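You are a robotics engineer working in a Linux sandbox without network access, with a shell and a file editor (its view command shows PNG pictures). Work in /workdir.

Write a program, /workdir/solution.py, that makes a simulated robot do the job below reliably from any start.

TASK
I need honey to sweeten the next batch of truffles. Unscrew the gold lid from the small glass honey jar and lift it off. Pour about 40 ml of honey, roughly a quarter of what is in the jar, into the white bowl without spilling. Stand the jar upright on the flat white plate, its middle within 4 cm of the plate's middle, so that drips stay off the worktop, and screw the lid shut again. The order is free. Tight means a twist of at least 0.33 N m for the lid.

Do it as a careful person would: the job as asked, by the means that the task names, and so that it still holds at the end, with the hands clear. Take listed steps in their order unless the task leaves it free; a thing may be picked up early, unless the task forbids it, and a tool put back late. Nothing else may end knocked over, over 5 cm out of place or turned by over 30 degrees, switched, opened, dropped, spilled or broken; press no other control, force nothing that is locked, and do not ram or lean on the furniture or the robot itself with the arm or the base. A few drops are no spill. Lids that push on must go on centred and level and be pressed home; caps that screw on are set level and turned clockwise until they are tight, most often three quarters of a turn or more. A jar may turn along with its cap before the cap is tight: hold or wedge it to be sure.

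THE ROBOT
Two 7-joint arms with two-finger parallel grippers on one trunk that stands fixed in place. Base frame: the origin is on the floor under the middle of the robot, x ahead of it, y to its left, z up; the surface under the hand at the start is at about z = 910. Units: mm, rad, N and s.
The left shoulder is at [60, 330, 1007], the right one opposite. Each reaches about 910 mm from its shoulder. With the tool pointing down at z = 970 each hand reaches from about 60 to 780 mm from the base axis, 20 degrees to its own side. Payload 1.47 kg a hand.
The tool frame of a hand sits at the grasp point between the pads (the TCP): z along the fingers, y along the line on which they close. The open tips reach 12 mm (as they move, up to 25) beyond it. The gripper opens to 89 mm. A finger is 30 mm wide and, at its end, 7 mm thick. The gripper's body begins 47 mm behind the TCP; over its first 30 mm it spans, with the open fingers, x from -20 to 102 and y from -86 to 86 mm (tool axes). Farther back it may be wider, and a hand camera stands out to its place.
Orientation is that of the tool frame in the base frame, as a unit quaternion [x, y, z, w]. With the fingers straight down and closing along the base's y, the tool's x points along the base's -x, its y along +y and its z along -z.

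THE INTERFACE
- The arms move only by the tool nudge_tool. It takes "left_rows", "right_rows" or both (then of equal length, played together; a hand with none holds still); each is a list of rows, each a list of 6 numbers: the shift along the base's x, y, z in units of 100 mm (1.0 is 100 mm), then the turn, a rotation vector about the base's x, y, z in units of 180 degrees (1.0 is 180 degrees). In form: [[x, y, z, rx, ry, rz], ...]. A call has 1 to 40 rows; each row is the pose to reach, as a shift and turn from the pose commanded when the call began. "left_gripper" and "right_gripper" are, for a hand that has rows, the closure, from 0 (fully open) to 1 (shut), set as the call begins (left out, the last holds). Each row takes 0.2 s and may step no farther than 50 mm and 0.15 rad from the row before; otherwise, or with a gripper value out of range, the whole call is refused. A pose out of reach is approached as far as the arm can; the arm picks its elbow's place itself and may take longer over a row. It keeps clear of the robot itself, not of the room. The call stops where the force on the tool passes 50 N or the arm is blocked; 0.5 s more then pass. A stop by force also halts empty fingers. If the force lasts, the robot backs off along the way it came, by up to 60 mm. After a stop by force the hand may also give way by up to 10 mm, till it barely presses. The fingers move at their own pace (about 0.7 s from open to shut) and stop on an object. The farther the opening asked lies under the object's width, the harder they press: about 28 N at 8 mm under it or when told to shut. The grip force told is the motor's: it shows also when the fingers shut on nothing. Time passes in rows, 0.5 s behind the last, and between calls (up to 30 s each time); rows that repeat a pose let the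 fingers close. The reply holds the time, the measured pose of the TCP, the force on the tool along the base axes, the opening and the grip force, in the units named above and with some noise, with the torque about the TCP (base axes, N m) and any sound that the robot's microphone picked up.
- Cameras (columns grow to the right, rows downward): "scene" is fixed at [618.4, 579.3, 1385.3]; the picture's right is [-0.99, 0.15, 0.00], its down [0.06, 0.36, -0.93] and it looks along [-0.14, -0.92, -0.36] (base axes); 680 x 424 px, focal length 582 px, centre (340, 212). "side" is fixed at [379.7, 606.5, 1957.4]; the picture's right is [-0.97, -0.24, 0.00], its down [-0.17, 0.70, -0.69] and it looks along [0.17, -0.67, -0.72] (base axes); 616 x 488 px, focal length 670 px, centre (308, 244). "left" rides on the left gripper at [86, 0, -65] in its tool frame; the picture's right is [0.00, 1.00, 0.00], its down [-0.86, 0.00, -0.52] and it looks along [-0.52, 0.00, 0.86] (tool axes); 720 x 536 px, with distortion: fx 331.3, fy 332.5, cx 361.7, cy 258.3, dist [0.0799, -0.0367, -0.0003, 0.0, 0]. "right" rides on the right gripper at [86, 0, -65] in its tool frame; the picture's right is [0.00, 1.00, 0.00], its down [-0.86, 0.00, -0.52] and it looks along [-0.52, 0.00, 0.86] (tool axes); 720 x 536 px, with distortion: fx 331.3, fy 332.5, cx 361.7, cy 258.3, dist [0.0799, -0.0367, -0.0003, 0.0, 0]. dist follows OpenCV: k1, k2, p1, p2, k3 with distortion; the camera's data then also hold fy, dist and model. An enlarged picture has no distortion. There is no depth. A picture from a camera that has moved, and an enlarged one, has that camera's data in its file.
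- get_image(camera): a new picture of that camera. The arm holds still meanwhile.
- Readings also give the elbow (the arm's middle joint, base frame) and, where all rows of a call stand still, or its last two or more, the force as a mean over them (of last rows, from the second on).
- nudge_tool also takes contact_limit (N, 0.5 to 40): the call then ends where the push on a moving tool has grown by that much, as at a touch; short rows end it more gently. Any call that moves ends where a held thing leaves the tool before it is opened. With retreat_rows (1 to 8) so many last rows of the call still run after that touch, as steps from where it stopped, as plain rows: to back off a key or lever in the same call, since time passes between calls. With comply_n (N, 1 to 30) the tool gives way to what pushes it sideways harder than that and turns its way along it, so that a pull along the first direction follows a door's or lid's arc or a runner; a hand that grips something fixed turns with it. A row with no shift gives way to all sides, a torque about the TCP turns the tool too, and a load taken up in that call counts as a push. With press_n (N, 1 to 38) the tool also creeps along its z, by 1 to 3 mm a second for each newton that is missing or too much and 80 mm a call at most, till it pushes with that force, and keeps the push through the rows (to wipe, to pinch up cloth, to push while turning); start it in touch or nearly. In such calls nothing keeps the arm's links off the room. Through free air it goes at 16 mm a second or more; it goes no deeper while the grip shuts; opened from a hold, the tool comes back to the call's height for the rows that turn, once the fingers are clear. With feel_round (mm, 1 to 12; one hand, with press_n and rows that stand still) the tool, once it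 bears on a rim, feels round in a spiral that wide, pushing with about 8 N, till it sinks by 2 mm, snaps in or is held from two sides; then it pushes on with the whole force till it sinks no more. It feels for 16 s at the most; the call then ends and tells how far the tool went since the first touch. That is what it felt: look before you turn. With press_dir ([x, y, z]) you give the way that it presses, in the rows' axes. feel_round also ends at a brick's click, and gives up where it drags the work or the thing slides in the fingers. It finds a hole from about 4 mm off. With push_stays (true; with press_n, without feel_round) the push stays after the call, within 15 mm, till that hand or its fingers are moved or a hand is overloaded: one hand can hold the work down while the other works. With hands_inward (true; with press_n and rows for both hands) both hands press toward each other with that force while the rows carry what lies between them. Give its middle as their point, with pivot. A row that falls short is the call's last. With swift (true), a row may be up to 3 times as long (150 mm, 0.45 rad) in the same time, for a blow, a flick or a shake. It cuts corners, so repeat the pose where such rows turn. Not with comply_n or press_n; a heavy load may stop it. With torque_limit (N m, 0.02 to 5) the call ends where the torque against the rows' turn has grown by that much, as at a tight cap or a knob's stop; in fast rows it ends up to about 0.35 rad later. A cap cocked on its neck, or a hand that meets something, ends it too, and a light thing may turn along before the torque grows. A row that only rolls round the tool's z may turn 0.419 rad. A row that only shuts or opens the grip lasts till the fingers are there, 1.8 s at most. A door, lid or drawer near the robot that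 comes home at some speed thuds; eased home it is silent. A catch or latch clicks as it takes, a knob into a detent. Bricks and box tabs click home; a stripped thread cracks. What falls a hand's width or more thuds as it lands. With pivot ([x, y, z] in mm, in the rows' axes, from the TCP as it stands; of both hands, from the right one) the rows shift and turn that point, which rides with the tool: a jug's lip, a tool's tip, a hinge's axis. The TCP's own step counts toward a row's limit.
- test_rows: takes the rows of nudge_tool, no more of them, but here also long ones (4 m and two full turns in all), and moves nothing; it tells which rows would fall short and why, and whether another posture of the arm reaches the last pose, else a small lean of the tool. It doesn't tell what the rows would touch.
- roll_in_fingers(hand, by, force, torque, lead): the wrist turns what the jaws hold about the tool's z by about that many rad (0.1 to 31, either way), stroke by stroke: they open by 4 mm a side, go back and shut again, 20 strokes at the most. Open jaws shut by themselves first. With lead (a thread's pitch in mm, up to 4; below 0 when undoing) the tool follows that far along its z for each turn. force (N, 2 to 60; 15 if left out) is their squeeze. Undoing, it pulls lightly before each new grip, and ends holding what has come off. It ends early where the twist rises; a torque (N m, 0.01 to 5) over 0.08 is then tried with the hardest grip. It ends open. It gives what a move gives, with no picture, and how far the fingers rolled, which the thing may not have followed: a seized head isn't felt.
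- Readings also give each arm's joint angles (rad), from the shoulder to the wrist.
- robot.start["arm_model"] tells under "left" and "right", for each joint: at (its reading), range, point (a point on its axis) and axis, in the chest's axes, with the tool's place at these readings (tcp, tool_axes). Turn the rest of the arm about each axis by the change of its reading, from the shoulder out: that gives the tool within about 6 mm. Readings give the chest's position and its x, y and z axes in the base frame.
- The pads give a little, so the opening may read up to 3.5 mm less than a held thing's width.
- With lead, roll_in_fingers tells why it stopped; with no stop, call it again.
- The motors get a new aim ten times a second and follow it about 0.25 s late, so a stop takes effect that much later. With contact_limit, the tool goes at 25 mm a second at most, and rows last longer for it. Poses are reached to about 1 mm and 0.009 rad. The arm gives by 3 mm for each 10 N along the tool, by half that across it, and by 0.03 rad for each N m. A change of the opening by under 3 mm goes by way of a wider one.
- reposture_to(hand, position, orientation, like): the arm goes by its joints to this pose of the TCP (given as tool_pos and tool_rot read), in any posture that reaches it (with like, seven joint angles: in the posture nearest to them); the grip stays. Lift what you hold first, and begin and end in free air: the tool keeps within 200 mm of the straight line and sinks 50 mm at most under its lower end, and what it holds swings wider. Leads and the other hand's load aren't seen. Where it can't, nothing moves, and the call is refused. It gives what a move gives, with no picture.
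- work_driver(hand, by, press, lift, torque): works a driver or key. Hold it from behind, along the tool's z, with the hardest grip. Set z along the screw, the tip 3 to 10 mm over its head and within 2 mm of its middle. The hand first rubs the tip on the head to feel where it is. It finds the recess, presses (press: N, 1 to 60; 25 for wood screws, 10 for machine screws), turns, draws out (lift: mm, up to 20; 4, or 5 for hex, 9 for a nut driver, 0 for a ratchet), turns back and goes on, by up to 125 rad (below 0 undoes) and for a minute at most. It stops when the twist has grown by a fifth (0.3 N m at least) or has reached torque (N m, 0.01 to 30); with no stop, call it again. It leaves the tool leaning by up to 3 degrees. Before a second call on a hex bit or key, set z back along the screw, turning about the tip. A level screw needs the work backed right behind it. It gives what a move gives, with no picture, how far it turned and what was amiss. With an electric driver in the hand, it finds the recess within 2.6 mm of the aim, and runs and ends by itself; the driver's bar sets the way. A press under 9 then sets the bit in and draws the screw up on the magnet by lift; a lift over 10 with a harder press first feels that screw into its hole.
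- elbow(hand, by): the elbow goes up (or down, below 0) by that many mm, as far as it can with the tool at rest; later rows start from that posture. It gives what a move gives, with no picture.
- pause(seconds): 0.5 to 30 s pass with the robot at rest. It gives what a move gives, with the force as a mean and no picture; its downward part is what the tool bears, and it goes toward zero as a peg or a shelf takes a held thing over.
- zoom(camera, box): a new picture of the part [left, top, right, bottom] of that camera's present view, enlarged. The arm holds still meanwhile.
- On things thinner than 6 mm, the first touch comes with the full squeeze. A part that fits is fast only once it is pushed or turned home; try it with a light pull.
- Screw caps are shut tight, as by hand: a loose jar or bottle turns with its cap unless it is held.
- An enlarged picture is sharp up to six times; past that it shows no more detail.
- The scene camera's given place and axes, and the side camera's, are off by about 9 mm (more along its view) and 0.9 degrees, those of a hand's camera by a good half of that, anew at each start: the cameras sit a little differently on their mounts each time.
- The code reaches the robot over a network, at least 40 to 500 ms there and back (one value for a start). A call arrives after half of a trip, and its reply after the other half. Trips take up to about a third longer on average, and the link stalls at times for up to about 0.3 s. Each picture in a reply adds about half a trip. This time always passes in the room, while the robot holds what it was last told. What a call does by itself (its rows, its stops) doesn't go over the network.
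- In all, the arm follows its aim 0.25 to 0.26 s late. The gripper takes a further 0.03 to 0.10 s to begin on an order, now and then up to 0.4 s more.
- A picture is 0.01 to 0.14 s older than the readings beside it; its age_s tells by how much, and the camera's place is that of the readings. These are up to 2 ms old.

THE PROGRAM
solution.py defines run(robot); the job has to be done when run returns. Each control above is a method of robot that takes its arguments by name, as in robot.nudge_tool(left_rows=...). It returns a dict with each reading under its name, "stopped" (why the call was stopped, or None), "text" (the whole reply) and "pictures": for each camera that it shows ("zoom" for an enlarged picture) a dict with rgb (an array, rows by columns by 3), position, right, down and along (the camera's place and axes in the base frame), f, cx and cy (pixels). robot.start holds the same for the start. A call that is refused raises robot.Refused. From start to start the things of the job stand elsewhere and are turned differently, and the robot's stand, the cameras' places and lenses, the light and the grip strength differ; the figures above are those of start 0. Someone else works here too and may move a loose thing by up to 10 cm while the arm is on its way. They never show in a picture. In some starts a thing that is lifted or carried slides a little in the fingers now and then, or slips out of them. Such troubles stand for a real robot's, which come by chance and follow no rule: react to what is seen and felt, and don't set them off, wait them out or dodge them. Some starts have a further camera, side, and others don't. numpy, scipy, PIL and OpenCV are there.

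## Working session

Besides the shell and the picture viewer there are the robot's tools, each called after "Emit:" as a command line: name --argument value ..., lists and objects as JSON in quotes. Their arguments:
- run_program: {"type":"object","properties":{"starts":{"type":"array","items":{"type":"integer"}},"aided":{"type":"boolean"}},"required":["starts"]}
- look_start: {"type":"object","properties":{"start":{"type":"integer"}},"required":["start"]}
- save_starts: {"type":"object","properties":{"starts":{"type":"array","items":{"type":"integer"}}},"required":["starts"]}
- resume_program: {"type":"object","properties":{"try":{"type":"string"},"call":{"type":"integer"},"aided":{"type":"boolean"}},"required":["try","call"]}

Start 0 reads:
t: 0.0
left_tool_pos: [314.8, 59.3, 1272.3]
left_tool_rot: [0.0, 1.0, 0.0, 0.0]
left_ft_force: [0.1, 0.4, -0.5]
left_ft_torque: [0.01, 0.03, 0.0]
left_width: 88.9
left_grasp_force: 0.0
left_joint angles: [0.73, -0.117, 0.073, 1.251, 0.009, 2.007, -2.335]
left_elbow: [71.9, 313.2, 1305.0]
right_tool_pos: [372.9, -317.8, 1246.5]
right_tool_rot: [0.0, 1.0, 0.0, 0.0]
right_ft_force: [-0.8, -0.4, -0.5]
right_ft_torque: [0.01, -0.01, 0.0]
right_width: 88.9
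right_grasp_force: 0.1
right_joint angles: [1.583, -0.737, -0.707, 1.522, -0.548, 2.147, -2.443]
right_elbow: [95.9, -497.2, 1252.3]
chest position: [-0.2, -0.0, 1007.0]
chest axes: [[1.0, -0.0002, 0.0], [0.0002, 1.0, 0.0], [0.0, 0.0, 1.0]]
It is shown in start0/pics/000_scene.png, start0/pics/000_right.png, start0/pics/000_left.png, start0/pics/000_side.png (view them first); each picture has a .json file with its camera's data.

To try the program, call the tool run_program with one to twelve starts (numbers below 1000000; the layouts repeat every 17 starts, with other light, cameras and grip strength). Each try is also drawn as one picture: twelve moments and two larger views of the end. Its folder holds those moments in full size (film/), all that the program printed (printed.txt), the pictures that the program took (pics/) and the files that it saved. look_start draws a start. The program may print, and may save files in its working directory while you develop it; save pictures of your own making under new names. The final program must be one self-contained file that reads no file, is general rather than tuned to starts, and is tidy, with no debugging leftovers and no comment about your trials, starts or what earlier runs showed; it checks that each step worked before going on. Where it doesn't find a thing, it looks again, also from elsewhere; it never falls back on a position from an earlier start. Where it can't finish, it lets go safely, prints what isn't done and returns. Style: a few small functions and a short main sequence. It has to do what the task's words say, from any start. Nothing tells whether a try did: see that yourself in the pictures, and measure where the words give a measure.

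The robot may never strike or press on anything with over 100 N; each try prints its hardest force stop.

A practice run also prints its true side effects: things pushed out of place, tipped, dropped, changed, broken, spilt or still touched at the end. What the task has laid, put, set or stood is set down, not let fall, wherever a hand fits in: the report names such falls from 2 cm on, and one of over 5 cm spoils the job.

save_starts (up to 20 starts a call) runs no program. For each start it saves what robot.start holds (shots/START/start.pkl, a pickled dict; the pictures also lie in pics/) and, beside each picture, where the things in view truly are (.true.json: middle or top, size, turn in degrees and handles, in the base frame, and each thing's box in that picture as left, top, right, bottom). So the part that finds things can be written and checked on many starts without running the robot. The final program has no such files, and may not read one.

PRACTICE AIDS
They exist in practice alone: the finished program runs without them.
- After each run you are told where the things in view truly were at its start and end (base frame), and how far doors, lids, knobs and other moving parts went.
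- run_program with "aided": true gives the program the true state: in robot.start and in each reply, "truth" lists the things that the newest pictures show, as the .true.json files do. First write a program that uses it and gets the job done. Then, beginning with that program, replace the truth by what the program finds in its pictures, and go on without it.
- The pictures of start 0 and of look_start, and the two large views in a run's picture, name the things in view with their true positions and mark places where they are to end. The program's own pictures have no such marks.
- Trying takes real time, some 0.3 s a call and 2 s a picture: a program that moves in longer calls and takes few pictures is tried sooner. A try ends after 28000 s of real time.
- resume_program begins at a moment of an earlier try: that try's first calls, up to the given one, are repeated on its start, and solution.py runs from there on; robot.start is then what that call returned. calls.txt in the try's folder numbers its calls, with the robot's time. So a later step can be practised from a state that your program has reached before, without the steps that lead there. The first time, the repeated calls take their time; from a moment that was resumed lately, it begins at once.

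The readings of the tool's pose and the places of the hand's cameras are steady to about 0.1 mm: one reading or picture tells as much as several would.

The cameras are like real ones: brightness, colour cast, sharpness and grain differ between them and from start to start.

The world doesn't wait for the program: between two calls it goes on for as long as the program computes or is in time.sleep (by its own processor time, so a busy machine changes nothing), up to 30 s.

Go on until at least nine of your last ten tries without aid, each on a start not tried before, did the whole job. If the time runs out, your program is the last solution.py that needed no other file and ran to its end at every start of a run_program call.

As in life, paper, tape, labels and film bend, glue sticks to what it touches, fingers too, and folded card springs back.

```bash
cd /workdir; ls -laR . | head -50; cat start0/pics/*.json; nproc; free -g; python3 -V
```

```text
.:
total 16
drwxr-xr-x  4 agent agent 4096 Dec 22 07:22 .
drwxr-xr-x 22 root  root  4096 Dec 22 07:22 ..
drwxr-xr-x  2 agent agent 4096 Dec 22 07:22 pics
drwxr-xr-x  3 agent agent 4096 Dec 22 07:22 start0

./pics:
total 8
drwxr-xr-x 2 agent agent 4096 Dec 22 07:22 .
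drwxr-xr-x 4 agent agent 4096 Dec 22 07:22 ..

./start0:
total 12
drwxr-xr-x 3 agent agent 4096 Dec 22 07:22 .
drwxr-xr-x 4 agent agent 4096 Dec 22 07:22 ..
drwxr-xr-x 2 agent agent 4096 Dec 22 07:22 pics

./start0/pics:
total 1656
drwxr-xr-x 2 agent agent   4096 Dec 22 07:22 .
drwxr-xr-x 3 agent agent   4096 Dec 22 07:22 ..
-rw-r--r-- 1 agent agent    267 Jan  1  1970 000_left.json
-rw-r--r-- 1 agent agent 462386 Jan  1  1970 000_left.png
-rw-r--r-- 1 agent agent    267 Jan  1  1970 000_right.json
-rw-r--r-- 1 agent agent 438525 Jan  1  1970 000_right.png
-rw-r--r-- 1 agent agent    195 Jan  1  1970 000_scene.json
-rw-r--r-- 1 agent agent 387870 Jan  1  1970 000_scene.png
-rw-r--r-- 1 agent agent    193 Jan  1  1970 000_side.json
-rw-r--r-- 1 agent agent 376547 Jan  1  1970 000_side.png
{"position": [228.9, 59.4, 1336.7], "right": [-0.0005, 1.0, -0.0001], "down": [0.856, 0.0005, 0.5169], "along": [0.5169, 0.0002, -0.856], "f": 331.3, "cx": 361.7, "cy": 258.3, "fy": 332.5, "dist": [0.0799, -0.0367, -0.0003, 0.0, 0], "model": "radial", "age_s": 0.109}{"position": [286.6, -317.0, 1311.0], "right": [-0.0002, 1.0, 0.0003], "down": [0.8559, 0.0, 0.5172], "along": [0.5172, 0.0003, -0.8559], "f": 331.3, "cx": 361.7, "cy": 258.3, "fy": 332.5, "dist": [0.0799, -0.0367, -0.0003, 0.0, 0], "model": "radial", "age_s": 0.112}{"position": [618.4, 579.3, 1385.3], "right": [-0.9882, 0.1533, 0.0], "down": [0.0553, 0.3564, -0.9327], "along": [-0.143, -0.9217, -0.3607], "f": 582.5, "cx": 340.0, "cy": 212.0, "age_s": 0.101}{"position": [379.7, 606.5, 1957.4], "right": [-0.971, -0.2392, 0.0], "down": [-0.1732, 0.703, -0.6898], "along": [0.165, -0.6698, -0.724], "f": 670.4, "cx": 308.0, "cy": 244.0, "age_s": 0.113}2
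               total        used        free      shared  buff/cache   available
Mem:               3           0           3           0           0           3
Swap:              0           0           0
Python 3.13.15
```

View /workdir/start0/pics/000_scene.png

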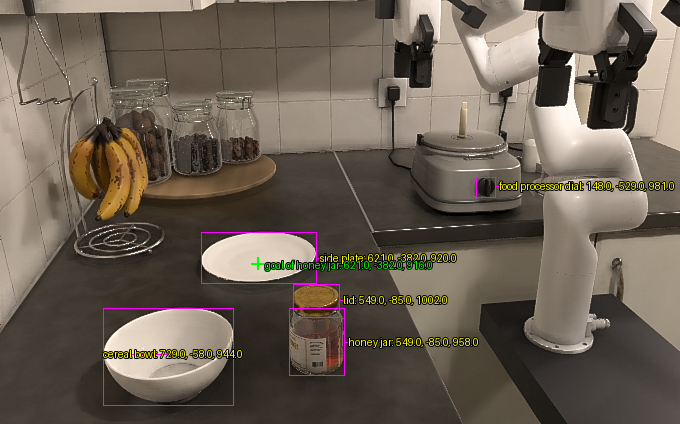

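View /workdir/start0/pics/000_side.png

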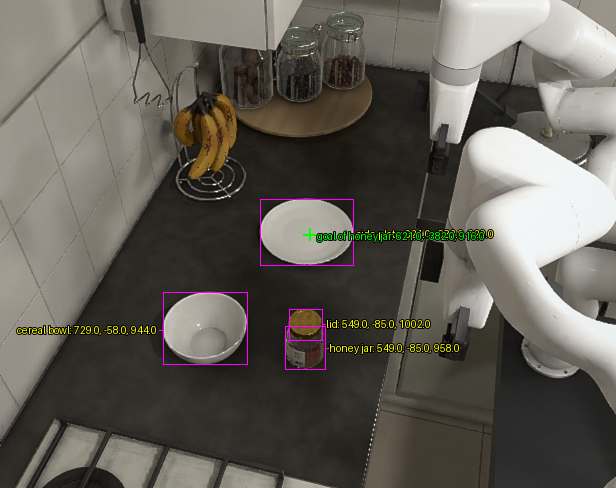

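View /workdir/start0/pics/000_left.png

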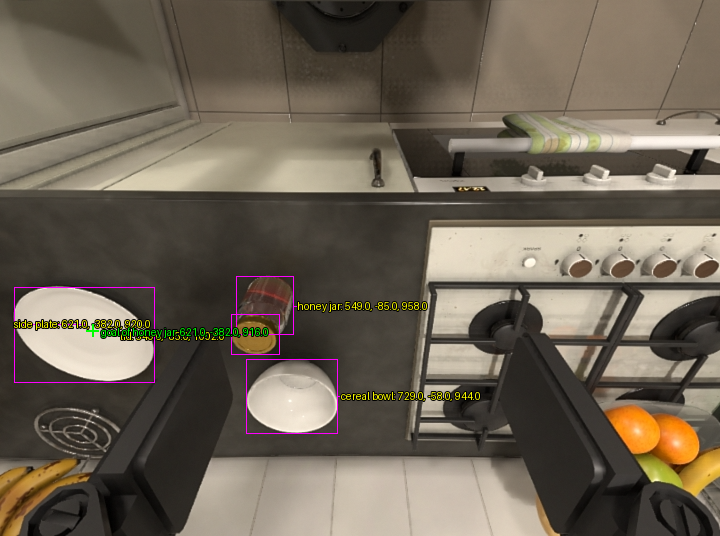

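View /workdir/start0/pics/000_right.png

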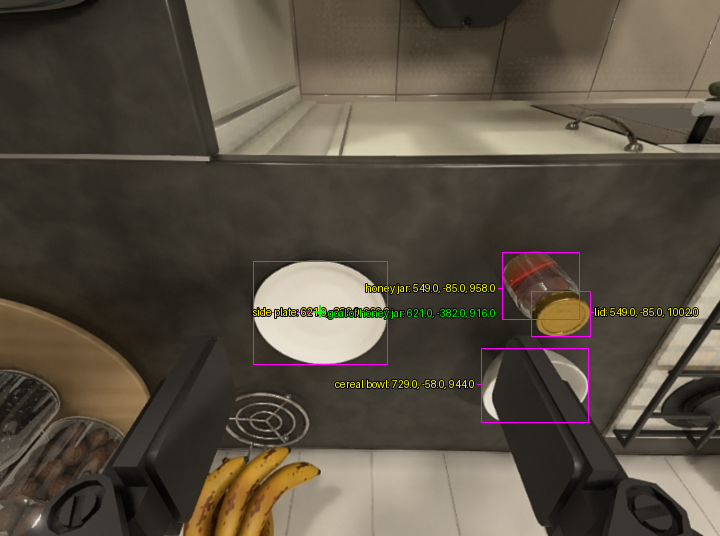

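Emit:
save_starts --starts '[0,1,2,3,4,5,6,7,8,9,10,11,12,13,14,15,16]'

```text
shots/0: start.pkl, pics/000_scene.true.json, pics/000_right.true.json, pics/000_left.true.json, pics/000_side.true.json
shots/1: start.pkl, pics/000_scene.true.json, pics/000_right.true.json, pics/000_left.true.json, pics/000_side.true.json
shots/2: start.pkl, pics/000_scene.true.json, pics/000_right.true.json, pics/000_left.true.json, pics/000_side.true.json
shots/3: start.pkl, pics/000_scene.true.json, pics/000_right.true.json, pics/000_left.true.json, pics/000_side.true.json
shots/4: start.pkl, pics/000_scene.true.json, pics/000_right.true.json, pics/000_left.true.json, pics/000_side.true.json
shots/5: start.pkl, pics/000_scene.true.json, pics/000_right.true.json, pics/000_left.true.json, pics/000_side.true.json
shots/6: start.pkl, pics/000_scene.true.json, pics/000_right.true.json, pics/000_left.true.json, pics/000_side.true.json
shots/7: start.pkl, pics/000_scene.true.json, pics/000_right.true.json, pics/000_left.true.json, pics/000_side.true.json
shots/8: start.pkl, pics/000_scene.true.json, pics/000_right.true.json, pics/000_left.true.json, pics/000_side.true.json
shots/9: start.pkl, pics/000_scene.true.json, pics/000_right.true.json, pics/000_left.true.json, pics/000_side.true.json
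shots/10: start.pkl, pics/000_scene.true.json, pics/000_right.true.json, pics/000_left.true.json, pics/000_side.true.json
shots/11: start.pkl, pics/000_scene.true.json, pics/000_right.true.json, pics/000_left.true.json, pics/000_side.true.json
shots/12: start.pkl, pics/000_scene.true.json, pics/000_right.true.json, pics/000_left.true.json, pics/000_side.true.json
shots/13: start.pkl, pics/000_scene.true.json, pics/000_right.true.json, pics/000_left.true.json, pics/000_side.true.json
shots/14: start.pkl, pics/000_scene.true.json, pics/000_right.true.json, pics/000_left.true.json, pics/000_side.true.json
shots/15: start.pkl, pics/000_scene.true.json, pics/000_right.true.json, pics/000_left.true.json, pics/000_side.true.json
shots/16: start.pkl, pics/000_scene.true.json, pics/000_right.true.json, pics/000_left.true.json, pics/000_side.true.json
```

```bash
cd /workdir; ls -R shots | head -40
```

```text
shots:
0
1
10
11
12
13
14
15
16
2
3
4
5
6
7
8
9

shots/0:
pics
start.pkl

shots/0/pics:
000_left.json
000_left.png
000_left.true.json
000_right.json
000_right.png
000_right.true.json
000_scene.json
000_scene.png
000_scene.true.json
000_side.json
000_side.png
000_side.true.json

shots/1:
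pics
start.pkl
```

```bash
cd /workdir; cat shots/0/pics/000_scene.true.json; echo; python3 -c "
import pickle,numpy as np
s=pickle.load(open('shots/0/start.pkl','rb'))
for k,v in s.items():
    if k=='pictures':
        for c,p in v.items(): print(c,{a:(b.shape if hasattr(b,'shape') else b) for a,b in p.items()})
    else: print(k,repr(v))
"
```

```text
{"time_s": 0.0, "things": [{"name": "honey jar", "centre": [549.0, -85.0, 958.0], "size": [70.0, 70.0, 96.0], "yaw": 98.0, "tilt": 0, "foot_top_z": [910.0, 1006.0], "box": [289, 308, 344, 375]}, {"name": "cereal bowl", "centre": [729.0, -58.0, 944.0], "size": [150.0, 148.0, 68.0], "yaw": -101.0, "tilt": 0, "foot_top_z": [910.0, 978.0], "box": [103, 308, 233, 405]}, {"name": "side plate", "top": [621.0, -382.0, 916.0], "size": [117.0, 117.0], "yaw": 32.0}, {"name": "lid", "centre": [549.0, -85.0, 1002.0], "size": [60.0, 59.0, 14.0], "yaw": 98.0, "tilt": 0, "foot_top_z": [995.0, 1009.0], "box": [293, 284, 339, 317]}, {"name": "food processor dial", "centre": [148.0, -529.0, 981.0], "handles": [[148.0, -521.0, 981.0]], "moves": "turns", "axis": [0.0, -1.0, -0.07], "pivot": [148.0, -536.0, 980.0], "now": 0.0, "shut_open": [0.0, 60.0], "box": [476, 177, 495, 197]}, {"name": "side plate", "centre": [621.0, -382.0, 920.0], "size": [200.0, 197.0, 20.0], "yaw": 32.0, "tilt": 0, "foot_top_z": [910.0, 930.0], "box": [201, 232, 316, 283]}]}
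stopped None
text 't: 0.0\nleft_tool_pos: [314.8, 59.3, 1272.3]\nleft_tool_rot: [0.0, 1.0, 0.0, 0.0]\nleft_ft_force: [0.1, 0.4, -0.5]\nleft_ft_torque: [0.01, 0.03, 0.0]\nleft_width: 88.9\nleft_grasp_force: 0.0\nleft_joint angles: [0.73, -0.117, 0.073, 1.251, 0.009, 2.007, -2.335]\nleft_elbow: [71.9, 313.2, 1305.0]\nright_tool_pos: [372.9, -317.8, 1246.5]\nright_tool_rot: [0.0, 1.0, 0.0, 0.0]\nright_ft_force: [-0.8, -0.4, -0.5]\nright_ft_torque: [0.01, -0.01, 0.0]\nright_width: 88.9\nright_grasp_force: 0.1\nright_joint angles: [1.583, -0.737, -0.707, 1.522, -0.548, 2.147, -2.443]\nright_elbow: [95.9, -497.2, 1252.3]\nchest position: [-0.2, -0.0, 1007.0]\nchest axes: [[1.0, -0.0002, 0.0], [0.0002, 1.0, 0.0], [0.0, 0.0, 1.0]]'
t 0.0
left_tool_pos [314.8, 59.3, 1272.3]
left_tool_rot [0.0, 1.0, 0.0, 0.0]
left_ft_force [0.1, 0.4, -0.5]
left_ft_torque [0.01, 0.03, 0.0]
left_width 88.9
left_grasp_force 0.0
left_joint angles [0.73, -0.117, 0.073, 1.251, 0.009, 2.007, -2.335]
left_elbow [71.9, 313.2, 1305.0]
right_tool_pos [372.9, -317.8, 1246.5]
right_tool_rot [0.0, 1.0, 0.0, 0.0]
right_ft_force [-0.8, -0.4, -0.5]
right_ft_torque [0.01, -0.01, 0.0]
right_width 88.9
right_grasp_force 0.1
right_joint angles [1.583, -0.737, -0.707, 1.522, -0.548, 2.147, -2.443]
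right_elbow [95.9, -497.2, 1252.3]
chest position [-0.2, -0.0, 1007.0]
chest axes [[1.0, -0.0002, 0.0], [0.0002, 1.0, 0.0], [0.0, 0.0, 1.0]]
scene {'position': (3,), 'right': (3,), 'down': (3,), 'along': (3,), 'f': 582.5, 'cx': 340.0, 'cy': 212.0, 'age_s': 0.101, 'rgb': (424, 680, 3)}
right {'position': (3,), 'right': (3,), 'down': (3,), 'along': (3,), 'f': 331.3, 'cx': 361.7, 'cy': 258.3, 'fy': 332.5, 'dist': (5,), 'model': 'radial', 'age_s': 0.112, 'rgb': (536, 720, 3)}
left {'position': (3,), 'right': (3,), 'down': (3,), 'along': (3,), 'f': 331.3, 'cx': 361.7, 'cy': 258.3, 'fy': 332.5, 'dist': (5,), 'model': 'radial', 'age_s': 0.109, 'rgb': (536, 720, 3)}
side {'position': (3,), 'right': (3,), 'down': (3,), 'along': (3,), 'f': 670.4, 'cx': 308.0, 'cy': 244.0, 'age_s': 0.113, 'rgb': (488, 616, 3)}
arm_model {'left': {'at': [0.72937, -0.11694, 0.07383, 1.25105, 0.00942, 2.00713, -2.33508], 'range': [[-3.05433, 3.05433], [-2.02458, 2.05949], [-3.05433, 3.05433], [-0.05236, 3.15905], [-3.05433, 3.05433], [-1.65806, 3.10669], [-3.05433, 3.05433]], 'point': [[60.0, 330.0, 0.0], [60.0, 330.0, 0.0], [34.5, 352.8, 291.0], [70.7, 315.2, 297.1], [262.3, 114.2, 512.1], [262.3, 114.2, 512.1], [314.9, 59.4, 415.1]], 'axis': [[0.0, 0.0, -1.0], [0.6665, 0.7455, 0.0], [0.087, -0.0777, -0.9932], [0.7192, 0.6947, 0.0086], [-0.627, 0.6544, -0.4226], [0.7221, 0.6918, 0.0], [0.0, 0.0, 1.0]], 'slides': [False, False, False, False, False, False, False], 'tcp': [314.9, 59.4, 265.3], 'tool_axes': [[-1.0, 0.0002, 0.0], [0.0002, 1.0, 0.0], [0.0, 0.0, -1.0]]}, 'right': {'at': [1.58249, -0.73583, -0.70738, 1.52245, -0.54734, 2.14693, -2.44433], 'range': [[-3.05433, 3.05433], [-2.02458, 2.05949], [-3.05433, 3.05433], [-0.05236, 3.15905], [-3.05433, 3.05433], [-1.65806, 3.10669], [-3.05433, 3.05433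]], 'point': [[60.0, -330.0, 0.0], [60.0, -330.0, 0.0], [62.3, -526.6, 217.2], [96.1, -496.7, 244.0], [314.4, -366.5, 486.3], [314.4, -366.5, 486.3], [372.8, -317.7, 389.3]], 'axis': [[0.0, 0.0, 1.0], [-0.9999, -0.0117, 0.0], [0.0079, -0.6711, 0.7413], [-0.7657, 0.4728, 0.4361], [0.6428, 0.5379, 0.5454], [-0.6418, 0.7669, 0.0], [0.0006, 0.0005, -1.0]], 'slides': [False, False, False, False, False, False, False], 'tcp': [372.9, -317.6, 239.5], 'tool_axes': [[-1.0, 0.0005, -0.0006], [0.0005, 1.0, 0.0005], [0.0006, 0.0005, -1.0]]}}
```

```bash
cd /workdir; python3 -c "
import pickle,json,glob,numpy as np
for i in range(17):
    s=pickle.load(open(f'shots/{i}/start.pkl','rb'))
    T={}
    for f in glob.glob(f'shots/{i}/pics/*.true.json'):
        d=json.load(open(f))
        d=d if isinstance(d,list) else d.get('things',d)
        for t in d: T[t['name']]=t
    print(i,list(s['pictures']),s['left_tool_pos'],s['right_tool_pos'],s['chest position'], np.round(s['pictures']['scene']['position']))
    for n,t in T.items(): print('    ',n,{k:v for k,v in t.items() if k not in('name','box')})
" | head -150
```

```text
0 ['scene', 'right', 'left', 'side'] [314.8, 59.3, 1272.3] [372.9, -317.8, 1246.5] [-0.2, -0.0, 1007.0] [ 618.  579. 1385.]
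     honey jar {'centre': [549.0, -85.0, 958.0], 'size': [70.0, 70.0, 96.0], 'yaw': 98.0, 'tilt': 0, 'foot_top_z': [910.0, 1006.0]}
     cereal bowl {'centre': [729.0, -58.0, 944.0], 'size': [150.0, 148.0, 68.0], 'yaw': -101.0, 'tilt': 0, 'foot_top_z': [910.0, 978.0]}
     side plate {'centre': [621.0, -382.0, 920.0], 'size': [200.0, 197.0, 20.0], 'yaw': 32.0, 'tilt': 0, 'foot_top_z': [910.0, 930.0]}
     lid {'centre': [549.0, -85.0, 1002.0], 'size': [60.0, 59.0, 14.0], 'yaw': 98.0, 'tilt': 0, 'foot_top_z': [995.0, 1009.0]}
     food processor dial {'centre': [148.0, -529.0, 981.0], 'handles': [[148.0, -521.0, 981.0]], 'moves': 'turns', 'axis': [0.0, -1.0, -0.07], 'pivot': [148.0, -536.0, 980.0], 'now': 0.0, 'shut_open': [0.0, 60.0]}
1 ['scene', 'right', 'left', 'side'] [319.9, -9.8, 1223.0] [285.9, -267.6, 1255.6] [-0.0, -0.2, 1007.1] [ 817.  407. 1419.]
     honey jar {'centre': [466.0, -222.0, 958.0], 'size': [70.0, 70.0, 96.0], 'yaw': 89.0, 'tilt': 0, 'foot_top_z': [910.0, 1006.0]}
     cereal bowl {'centre': [694.0, -143.0, 944.0], 'size': [150.0, 148.0, 68.0], 'yaw': -170.0, 'tilt': 0, 'foot_top_z': [910.0, 978.0]}
     side plate {'top': [576.0, -410.0, 916.0], 'size': [117.0, 117.0], 'yaw': -165.0}
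     lid {'centre': [466.0, -222.0, 1002.0], 'size': [60.0, 59.0, 14.0], 'yaw': 89.0, 'tilt': 0, 'foot_top_z': [995.0, 1009.0]}
     food processor dial {'centre': [148.0, -529.0, 981.0], 'handles': [[148.0, -521.0, 981.0]], 'moves': 'turns', 'axis': [0.0, -1.0, -0.07], 'pivot': [148.0, -536.0, 980.0], 'now': 0.0, 'shut_open': [0.0, 60.0]}
2 ['scene', 'right', 'left', 'side'] [377.4, 104.7, 1218.7] [340.4, -193.8, 1209.6] [0.1, 0.0, 1007.0] [ -24.   -5. 1484.]
     honey jar {'centre': [402.0, -87.0, 958.0], 'size': [70.0, 70.0, 96.0], 'yaw': -39.0, 'tilt': 0, 'foot_top_z': [910.0, 1006.0]}
     cereal bowl {'centre': [399.0, 53.0, 944.0], 'size': [150.0, 148.0, 68.0], 'yaw': 91.0, 'tilt': 0, 'foot_top_z': [910.0, 978.0]}
     side plate {'top': [723.0, -168.0, 916.0], 'size': [117.0, 117.0], 'yaw': -70.0}
     lid {'centre': [402.0, -87.0, 1002.0], 'size': [60.0, 59.0, 14.0], 'yaw': -39.0, 'tilt': 0, 'foot_top_z': [995.0, 1009.0]}
     spark button {'centre': [435.0, 299.0, 920.0], 'handles': [[435.0, 299.0, 925.0]], 'moves': 'slides', 'axis': [0.0, 0.0, -1.0], 'now': -0.0, 'shut_open': [0.0, 3.0]}
     small burner cap {'centre': [565.0, 294.0, 938.0], 'size': [54.0, 54.0, 6.0], 'yaw': -90.0, 'tilt': 0, 'foot_top_z': [935.0, 941.0]}
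     front right hob knob {'centre': [437.0, 363.0, 927.0], 'handles': [[437.0, 363.0, 928.0]], 'moves': 'turns', 'axis': [0.0, 0.0, 1.0], 'pivot': [437.0, 363.0, 917.0], 'now': 0.0, 'shut_open': [0.0, 160.0]}
     back right hob knob {'centre': [437.0, 419.0, 927.0], 'handles': [[437.0, 419.0, 928.0]], 'moves': 'turns', 'axis': [0.0, 0.0, 1.0], 'pivot': [437.0, 419.0, 917.0], 'now': 0.0, 'shut_open': [0.0, 160.0]}
     pan support {'centre': [665.0, 302.0, 934.0], 'size': [286.0, 388.0, 34.0], 'yaw': -90.0, 'tilt': 0, 'foot_top_z': [917.0, 951.0]}
3 ['scene', 'right', 'left', 'side'] [391.3, 13.0, 1188.9] [277.1, -276.6, 1261.3] [-0.0, -0.0, 1006.9] [ 784. 1344. 1384.]
     honey jar {'centre': [544.0, -209.0, 958.0], 'size': [70.0, 70.0, 96.0], 'yaw': 44.0, 'tilt': 0, 'foot_top_z': [910.0, 1006.0]}
     cereal bowl {'centre': [738.0, 45.0, 944.0], 'size': [150.0, 148.0, 68.0], 'yaw': -6.0, 'tilt': 0, 'foot_top_z': [910.0, 978.0]}
     side plate {'top': [564.0, -429.0, 916.0], 'size': [117.0, 117.0], 'yaw': 6.0}
     lid {'centre': [544.0, -209.0, 1002.0], 'size': [60.0, 59.0, 14.0], 'yaw': 44.0, 'tilt': 0, 'foot_top_z': [995.0, 1009.0]}
     food processor dial {'centre': [148.0, -529.0, 981.0], 'handles': [[148.0, -521.0, 981.0]], 'moves': 'turns', 'axis': [0.0, -1.0, -0.07], 'pivot': [148.0, -536.0, 980.0], 'now': 0.0, 'shut_open': [0.0, 60.0]}
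     spark button {'centre': [485.0, 299.0, 920.0], 'handles': [[485.0, 299.0, 925.0]], 'moves': 'slides', 'axis': [0.0, 0.0, -1.0], 'now': -0.0, 'shut_open': [0.0, 3.0]}
     small burner cap {'centre': [615.0, 294.0, 938.0], 'size': [54.0, 54.0, 6.0], 'yaw': -90.0, 'tilt': 0, 'foot_top_z': [935.0, 941.0]}
     front right hob knob {'centre': [487.0, 363.0, 927.0], 'handles': [[487.0, 363.0, 928.0]], 'moves': 'turns', 'axis': [0.0, 0.0, 1.0], 'pivot': [487.0, 363.0, 917.0], 'now': 0.0, 'shut_open': [0.0, 160.0]}
4 ['scene', 'right', 'left', 'side'] [320.2, 8.5, 1250.8] [318.1, -336.2, 1261.0] [-0.2, -0.1, 1007.1] [ 294. 1336. 1354.]
     honey jar {'centre': [660.0, -301.0, 958.0], 'size': [70.0, 70.0, 96.0], 'yaw': -33.0, 'tilt': 0, 'foot_top_z': [910.0, 1006.0]}
     cereal bowl {'centre': [516.0, -8.0, 944.0], 'size': [150.0, 148.0, 68.0], 'yaw': 164.0, 'tilt': 0, 'foot_top_z': [910.0, 978.0]}
     side plate {'centre': [440.0, -487.0, 920.0], 'size': [200.0, 197.0, 20.0], 'yaw': -90.0, 'tilt': 0, 'foot_top_z': [910.0, 930.0]}
     lid {'centre': [660.0, -301.0, 1002.0], 'size': [60.0, 59.0, 14.0], 'yaw': -33.0, 'tilt': 0, 'foot_top_z': [995.0, 1009.0]}
     food processor dial {'centre': [48.0, -529.0, 981.0], 'handles': [[48.0, -521.0, 981.0]], 'moves': 'turns', 'axis': [0.0, -1.0, -0.07], 'pivot': [48.0, -536.0, 980.0], 'now': 0.0, 'shut_open': [0.0, 60.0]}
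     spark button {'centre': [385.0, 299.0, 920.0], 'handles': [[385.0, 299.0, 925.0]], 'moves': 'slides', 'axis': [0.0, 0.0, -1.0], 'now': -0.0, 'shut_open': [0.0, 3.0]}
5 ['scene', 'right', 'left', 'side'] [317.6, -42.9, 1188.8] [326.6, -396.7, 1229.5] [-0.0, 0.1, 1007.0] [ 482.  464. 1434.]
     honey jar {'centre': [458.0, -223.0, 958.0], 'size': [70.0, 70.0, 96.0], 'yaw': 81.0, 'tilt': 0, 'foot_top_z': [910.0, 1006.0]}
     cereal bowl {'centre': [617.0, -114.0, 944.0], 'size': [150.0, 148.0, 68.0], 'yaw': 112.0, 'tilt': 0, 'foot_top_z': [910.0, 978.0]}
     side plate {'centre': [540.0, -480.0, 920.0], 'size': [200.0, 197.0, 20.0], 'yaw': -90.0, 'tilt': 0, 'foot_top_z': [910.0, 930.0]}
     lid {'centre': [458.0, -223.0, 1002.0], 'size': [60.0, 59.0, 14.0], 'yaw': 81.0, 'tilt': 0, 'foot_top_z': [995.0, 1009.0]}
     food processor dial {'centre': [148.0, -529.0, 981.0], 'handles': [[148.0, -521.0, 981.0]], 'moves': 'turns', 'axis': [0.0, -1.0, -0.07], 'pivot': [148.0, -536.0, 980.0], 'now': 0.0, 'shut_open': [0.0, 60.0]}
     drive spindle {'centre': [148.0, -694.0, 1077.0], 'moves': 'turns', 'axis': [0.0, 0.0, -1.0], 'pivot': [148.0, -694.0, 1050.0], 'now': -0.0, 'shut_open': [0.0, 360.0]}
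     food processor base {'centre': [148.0, -666.0, 982.0], 'size': [216.0, 268.0, 144.0], 'yaw': 180.0, 'tilt': 0, 'foot_top_z': [910.0, 1054.0]}
6 ['scene', 'right', 'left', 'side'] [320.5, 8.9, 1258.2] [278.8, -275.2, 1222.3] [0.0, -0.2, 1007.0] [ 102. -905. 1284.]
     honey jar {'centre': [532.0, -170.0, 958.0], 'size': [70.0, 70.0, 96.0], 'yaw': 70.0, 'tilt': 0, 'foot_top_z': [910.0, 1006.0]}
     cereal bowl {'centre': [552.0, 23.0, 944.0], 'size': [150.0, 148.0, 68.0], 'yaw': 134.0, 'tilt': 0, 'foot_top_z': [910.0, 978.0]}
     side plate {'top': [612.0, -373.0, 916.0], 'size': [117.0, 117.0], 'yaw': 135.0}
     lid {'centre': [532.0, -170.0, 1002.0], 'size': [60.0, 59.0, 14.0], 'yaw': 70.0, 'tilt': 0, 'foot_top_z': [995.0, 1009.0]}
     food processor dial {'centre': [148.0, -529.0, 981.0], 'handles': [[148.0, -521.0, 981.0]], 'moves': 'turns', 'axis': [0.0, -1.0, -0.07], 'pivot': [148.0, -536.0, 980.0], 'now': 0.0, 'shut_open': [0.0, 60.0]}
7 ['scene', 'right', 'left', 'side'] [320.4, -12.1, 1216.0] [328.1, -422.3, 1236.7] [-0.2, -0.0, 1006.9] [-158. -864. 1295.]
     honey jar {'centre': [335.0, -434.0, 958.0], 'size': [70.0, 70.0, 96.0], 'yaw': -105.0, 'tilt': 0, 'foot_top_z': [910.0, 1006.0]}
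     cereal bowl {'centre': [626.0, -335.0, 944.0], 'size': [150.0, 148.0, 68.0], 'yaw': -116.0, 'tilt': 0, 'foot_top_z': [910.0, 978.0]}
     side plate {'centre': [440.0, -592.0, 920.0], 'size': [200.0, 197.0, 20.0], 'yaw': -90.0, 'tilt': 0, 'foot_top_z': [910.0, 930.0]}
     lid {'centre': [335.0, -434.0, 1002.0], 'size': [60.0, 59.0, 14.0], 'yaw': -105.0, 'tilt': 0, 'foot_top_z': [995.0, 1009.0]}
     spark button {'centre': [385.0, 199.0, 920.0], 'handles': [[385.0, 199.0, 925.0]], 'moves': 'slides', 'axis': [0.0, 0.0, -1.0], 'now': -0.0, 'shut_open': [0.0, 3.0]}
     small burner cap {'centre': [515.0, 194.0, 938.0], 'size': [54.0, 54.0, 6.0], 'yaw': -90.0, 'tilt': 0, 'foot_top_z': [935.0, 941.0]}
     front right hob knob {'centre': [387.0, 263.0, 927.0], 'handles': [[387.0, 263.0, 928.0]], 'moves': 'turns', 'axis': [0.0, 0.0, 1.0], 'pivot': [387.0, 263.0, 917.0], 'now': 0.0, 'shut_open': [0.0, 160.0]}
     food processor dial {'centre': [48.0, -629.0, 981.0], 'handles': [[48.0, -621.0, 981.0]], 'moves': 'turns', 'axis': [0.0, -1.0, -0.07], 'pivot': [48.0, -636.0, 980.0], 'now': 0.0, 'shut_open': [0.0, 60.0]}
     back right hob knob {'centre': [387.0, 319.0, 927.0], 'handles': [[387.0, 319.0, 928.0]], 'moves': 'turns', 'axis': [0.0, 0.0, 1.0], 'pivot': [387.0, 319.0, 917.0], 'now': 0.0, 'shut_open': [0.0, 160.0]}
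8 ['scene', 'right', 'left', 'side'] [388.2, 52.2, 1268.7] [280.6, -272.7, 1278.2] [-0.0, -0.1, 1007.2] [ 723.  821. 1516.]
     honey jar {'centre': [678.0, -222.0, 958.0], 'size': [70.0, 70.0, 96.0], 'yaw': 48.0, 'tilt': 0, 'foot_top_z': [910.0, 1006.0]}
     cereal bowl {'centre': [669.0, -22.0, 944.0], 'size': [150.0, 148.0, 68.0], 'yaw': 89.0, 'tilt': 0, 'foot_top_z': [910.0, 978.0]}
     side plate {'centre': [444.0, -423.0, 920.0], 'size': [200.0, 197.0, 20.0], 'yaw': -81.0, 'tilt': 0, 'foot_top_z': [910.0, 930.0]}
     spark button {'centre': [435.0, 299.0, 920.0], 'handles': [[435.0, 299.0, 925.0]], 'moves': 'slides', 'axis': [0.0, 0.0, -1.0], 'now': -0.0, 'shut_open': [0.0, 3.0]}
     food processor dial {'centre': [98.0, -529.0, 981.0], 'handles': [[98.0, -521.0, 981.0]], 'moves': 'turns', 'axis': [0.0, -1.0, -0.07], 'pivot': [98.0, -536.0, 980.0], 'now': 0.0, 'shut_open': [0.0, 60.0]}
     small burner cap {'centre': [565.0, 294.0, 938.0], 'size': [54.0, 54.0, 6.0], 'yaw': -90.0, 'tilt': 0, 'foot_top_z': [935.0, 941.0]}
9 ['scene', 'right', 'left', 'side'] [461.8, 24.1, 1246.1] [328.3, -326.3, 1279.9] [0.0, 0.1, 1007.1] [ 515. 1273. 1343.]
     honey jar {'centre': [703.0, -160.0, 958.0], 'size': [70.0, 70.0, 96.0], 'yaw': -143.0, 'tilt': 0, 'foot_top_z': [910.0, 1006.0]}
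     cereal bowl {'centre': [524.0, -163.0, 944.0], 'size': [150.0, 148.0, 68.0], 'yaw': 175.0, 'tilt': 0, 'foot_top_z': [910.0, 978.0]}
     side plate {'centre': [495.0, -429.0, 920.0], 'size': [200.0, 197.0, 20.0], 'yaw': 30.0, 'tilt': 0, 'foot_top_z': [910.0, 930.0]}
     lid {'centre': [703.0, -160.0, 1002.0], 'size': [60.0, 59.0, 14.0], 'yaw': -143.0, 'tilt': 0, 'foot_top_z': [995.0, 1009.0]}
     food processor dial {'centre': [148.0, -529.0, 981.0], 'handles': [[148.0, -521.0, 981.0]], 'moves': 'turns', 'axis': [0.0, -1.0, -0.07], 'pivot': [148.0, -536.0, 980.0], 'now': 0.0, 'shut_open': [0.0, 60.0]}
     spark button {'centre': [485.0, 299.0, 920.0], 'handles': [[485.0, 299.0, 925.0]], 'moves': 'slides', 'axis': [0.0, 0.0, -1.0], 'now': -0.0, 'shut_open': [0.0, 3.0]}
     small burner cap {'centre': [615.0, 294.0, 938.0], 'size': [54.0, 54.0, 6.0], 'yaw': -90.0, 'tilt': 0, 'foot_top_z': [935.0, 941.0]}
10 ['scene', 'right', 'left', 'side'] [460.0, 51.9, 1240.4] [283.6, -270.1, 1252.2] [0.1, 0.1, 1006.9] [ 558.  956. 1290.]
     honey jar {'centre': [622.0, -242.0, 958.0], 'size': [70.0, 70.0, 96.0], 'yaw': 108.0, 'tilt': 0, 'foot_top_z': [910.0, 1006.0]}
     cereal bowl {'centre': [480.0, -29.0, 944.0], 'size': [150.0, 148.0, 68.0], 'yaw': -163.0, 'tilt': 0, 'foot_top_z': [910.0, 978.0]}
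     side plate {'top': [588.0, -415.0, 916.0], 'size': [117.0, 117.0], 'yaw': -86.0}
     food processor dial {'centre': [148.0, -529.0, 981.0], 'handles': [[148.0, -521.0, 981.0]], 'moves': 'turns', 'axis': [0.0, -1.0, -0.07], 'pivot': [148.0, -536.0, 980.0], 'now': 0.0, 'shut_open': [0.0, 60.0]}
     spark button {'centre': [485.0, 299.0, 920.0], 'handles': [[485.0, 299.0, 925.0]], 'moves': 'slides', 'axis': [0.0, 0.0, -1.0], 'now': -0.0, 'shut_open': [0.0, 3.0]}
     lid {'centre': [622.0, -242.0, 1002.0], 'size': [60.0, 59.0, 14.0], 'yaw': 108.0, 'tilt': 0, 'foot_top_z': [995.0, 1009.0]}
     small burner cap {'centre': [615.0, 294.0, 938.0], 'size': [54.0, 54.0, 6.0], 'yaw': -90.0, 'tilt': 0, 'foot_top_z': [935.0, 941.0]}
     front right hob knob {'centre': [487.0, 363.0, 927.0], 'handles': [[487.0, 363.0, 928.0]], 'moves': 'turns', 'axis': [0.0, 0.0, 1.0], 'pivot': [487.0, 363.0, 917.0], 'now': 0.0, 'shut_open': [0.0, 160.0]}
11 ['scene', 'right', 'left', 'side'] [320.4, 4.1, 1244.0] [248.2, -202.2, 1305.9] [0.0, -0.1, 1007.1] [ 344.  535. 1290.]
     honey jar {'centre': [730.0, -232.0, 958.0], 'size': [70.0, 70.0, 96.0], 'yaw': 160.0, 'tilt': 0, 'foot_top_z': [910.0, 1006.0]}
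     cereal bowl {'centre': [594.0, -33.0, 944.0], 'size': [150.0, 148.0, 68.0], 'yaw': 16.0, 'tilt': 0, 'foot_top_z': [910.0, 978.0]}
     side plate {'top': [540.0, -483.0, 916.0], 'size': [117.0, 117.0], 'yaw': -90.0}
12 ['scene', 'right', 'left', 'side'] [320.0, 14.5, 1260.9] [268.7, -284.8, 1240.0] [-0.1, 0.0, 1007.0] [ 779.  533. 1267.]
     honey jar {'centre': [447.0, -173.0, 958.0], 'size': [70.0, 70.0, 96.0], 'yaw': 10.0, 'tilt': 0, 'foot_top_z': [910.0, 1006.0]}
     cereal bowl {'centre': [754.0, -77.0, 944.0], 'size': [150.0, 148.0, 68.0], 'yaw': -14.0, 'tilt': 0, 'foot_top_z': [910.0, 978.0]}
     side plate {'centre': [469.0, -379.0, 920.0], 'size': [200.0, 197.0, 20.0], 'yaw': -81.0, 'tilt': 0, 'foot_top_z': [910.0, 930.0]}
     lid {'centre': [447.0, -173.0, 1002.0], 'size': [60.0, 59.0, 14.0], 'yaw': 10.0, 'tilt': 0, 'foot_top_z': [995.0, 1009.0]}
     food processor dial {'centre': [98.0, -529.0, 981.0], 'handles': [[98.0, -521.0, 981.0]], 'moves': 'turns', 'axis': [0.0, -1.0, -0.07], 'pivot': [98.0, -536.0, 980.0], 'now': 0.0, 'shut_open': [0.0, 60.0]}
13 ['scene', 'right', 'left', 'side'] [381.3, 88.0, 1189.0] [291.7, -261.1, 1265.5] [-0.0, -0.1, 1007.1] [ 782.  531. 1449.]
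     honey jar {'centre': [647.0, -144.0, 958.0], 'size': [70.0, 70.0, 96.0], 'yaw': 28.0, 'tilt': 0, 'foot_top_z': [910.0, 1006.0]}
     cereal bowl {'centre': [486.0, 33.0, 944.0], 'size': [150.0, 148.0, 68.0], 'yaw': 118.0, 'tilt': 0, 'foot_top_z': [910.0, 978.0]}
     side plate {'centre': [536.0, -353.0, 920.0], 'size': [200.0, 197.0, 20.0], 'yaw': -119.0, 'tilt': 0, 'foot_top_z': [910.0, 930.0]}
     spark button {'centre': [435.0, 299.0, 920.0], 'handles': [[435.0, 299.0, 925.0]], 'moves': 'slides', 'axis': [0.0, 0.0, -1.0], 'now': -0.0, 'shut_open': [0.0, 3.0]}
     small burner cap {'centre': [565.0, 294.0, 938.0], 'size': [54.0, 54.0, 6.0], 'yaw': -90.0, 'tilt': 0, 'foot_top_z': [935.0, 941.0]}
     front right hob knob {'centre': [437.0, 363.0, 927.0], 'handles': [[437.0, 363.0, 928.0]], 'moves': 'turns', 'axis': [0.0, 0.0, 1.0], 'pivot': [437.0, 363.0, 917.0], 'now': 0.0, 'shut_open': [0.0, 160.0]}
     lid {'centre': [647.0, -144.0, 1002.0], 'size': [60.0, 59.0, 14.0], 'yaw': 28.0, 'tilt': 0, 'foot_top_z': [995.0, 1009.0]}
     back right hob knob {'centre': [437.0, 419.0, 927.0], 'handles': [[437.0, 419.0, 928.0]], 'moves': 'turns', 'axis': [0.0, 0.0, 1.0], 'pivot': [437.0, 419.0, 917.0], 'now': 0.0, 'shut_open': [0.0, 160.0]}
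     pan support {'centre': [665.0, 302.0, 934.0], 'size': [286.0, 388.0, 34.0], 'yaw': -90.0, 'tilt': 0, 'foot_top_z': [917.0, 951.0]}
     food processor dial {'centre': [98.0, -529.0, 981.0], 'handles': [[98.0, -521.0, 981.0]], 'moves': 'turns', 'axis': [0.0, -1.0, -0.07], 'pivot': [98.0, -536.0, 980.0], 'now': 0.0, 'shut_open': [0.0, 60.0]}
14 ['scene', 'right', 'left', 'side'] [320.1, -14.1, 1189.0] [270.3, -283.3, 1296.0] [0.1, -0.1, 1007.0] [  96. -946. 1322.]
     honey jar {'centre': [443.0, -270.0, 958.0], 'size': [70.0, 70.0, 96.0], 'yaw': 35.0, 'tilt': 0, 'foot_top_z': [910.0, 1006.0]}
     cereal bowl {'centre': [578.0, -52.0, 944.0], 'size': [150.0, 148.0, 68.0], 'yaw': -15.0, 'tilt': 0, 'foot_top_z': [910.0, 978.0]}
     side plate {'top': [540.0, -458.0, 916.0], 'size': [117.0, 117.0], 'yaw': -90.0}
     lid {'centre': [443.0, -270.0, 1002.0], 'size': [60.0, 59.0, 14.0], 'yaw': 35.0, 'tilt': 0, 'foot_top_z': [995.0, 1009.0]}
     food processor dial {'centre': [148.0, -529.0, 981.0], 'handles': [[148.0, -521.0, 981.0]], 'moves': 'turns', 'axis': [0.0, -1.0, -0.07], 'pivot': [148.0, -536.0, 980.0], 'now': 0.0, 'shut_open': [0.0, 60.0]}
     spark button {'centre': [485.0, 299.0, 920.0], 'handles': [[485.0, 299.0, 925.0]], 'moves': 'slides', 'axis': [0.0, 0.0, -1.0], 'now': -0.0, 'shut_open': [0.0, 3.0]}
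15 ['scene', 'right', 'left', 'side'] [315.3, 56.9, 1248.1] [328.2, -213.4, 1277.6] [0.0, -0.1, 1006.9] [ 672.  576. 1294.]
     honey jar {'centre': [725.0, -85.0, 958.0], 'size': [70.0, 70.0, 96.0], 'yaw': 54.0, 'tilt': 0, 'foot_top_z': [910.0, 1006.0]}
     cereal bowl {'centre': [477.0, -50.0, 944.0], 'size': [150.0, 148.0, 68.0], 'yaw': 132.0, 'tilt': 0, 'foot_top_z': [910.0, 978.0]}
     side plate {'top': [583.0, -388.0, 916.0], 'size': [117.0, 117.0], 'yaw': 11.0}
     spark button {'centre': [485.0, 299.0, 920.0], 'handles': [[485.0, 299.0, 925.0]], 'moves': 'slides', 'axis': [0.0, 0.0, -1.0], 'now': -0.0, 'shut_open': [0.0, 3.0]}
16 ['scene', 'right', 'left', 'side'] [461.7, 23.0, 1243.9] [311.3, -342.7, 1268.1] [0.0, -0.0, 1007.0] [  53. -781. 1244.]
     honey jar {'centre': [690.0, -237.0, 958.0], 'size': [70.0, 70.0, 96.0], 'yaw': -60.0, 'tilt': 0, 'foot_top_z': [910.0, 1006.0]}
     cereal bowl {'centre': [682.0, -45.0, 944.0], 'size': [150.0, 148.0, 68.0], 'yaw': 160.0, 'tilt': 0, 'foot_top_z': [910.0, 978.0]}
     side plate {'centre': [445.0, -353.0, 920.0], 'size': [200.0, 197.0, 20.0], 'yaw': 81.0, 'tilt': 0, 'foot_top_z': [910.0, 930.0]}
     food processor dial {'centre': [98.0, -529.0, 981.0], 'handles': [[98.0, -521.0, 981.0]], 'moves': 'turns', 'axis': [0.0, -1.0, -0.07], 'pivot': [98.0, -536.0, 980.0], 'now': 0.0, 'shut_open': [0.0, 60.0]}
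     lid {'centre': [690.0, -237.0, 1002.0], 'size': [60.0, 59.0, 14.0], 'yaw': -60.0, 'tilt': 0, 'foot_top_z': [995.0, 1009.0]}
     small burner cap {'centre': [565.0, 294.0, 938.0], 'size': [54.0, 54.0, 6.0], 'yaw': -90.0, 'tilt': 0, 'foot_top_z': [935.0, 941.0]}
     spark button {'centre': [435.0, 299.0, 920.0], 'handles': [[435.0, 299.0, 925.0]], 'moves': 'slides', 'axis': [0.0, 0.0, -1.0], 'now': -0.0, 'shut_open': [0.0, 3.0]}
```

```bash
cd /workdir; mkdir -p dev; cat > dev/mont.py <<'E'
import sys,cv2,numpy as np
def mont(files,out,cols,w=None):
    ims=[cv2.imread(f) for f in files]
    w=w or ims[0].shape[1]
    h=max(int(i.shape[0]*w/i.shape[1]) for i in ims)
    T=[]
    for f,i in zip(files,ims):
        r=cv2.resize(i,(w,int(i.shape[0]*w/i.shape[1])),interpolation=cv2.INTER_AREA)
        t=np.zeros((h,w,3),np.uint8);t[:r.shape[0]]=r
        cv2.putText(t,f[-34:],(3,14),0,0.45,(0,255,0),1)
        T.append(t)
    while len(T)%cols:T.append(np.zeros((h,w,3),np.uint8))
    cv2.imwrite(out,np.vstack([np.hstack(T[i:i+cols]) for i in range(0,len(T),cols)]))
if __name__=='__main__':
    mont(sys.argv[4:],sys.argv[1],int(sys.argv[2]),int(sys.argv[3]))
E
python3 dev/mont.py dev/m1.png 4 480 $(for i in $(seq 1 16); do echo shots/$i/pics/000_right.png; done)
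python3 dev/mont.py dev/m2.png 4 480 $(for i in $(seq 1 16); do echo shots/$i/pics/000_scene.png; done)
```

```text
(no output)
```

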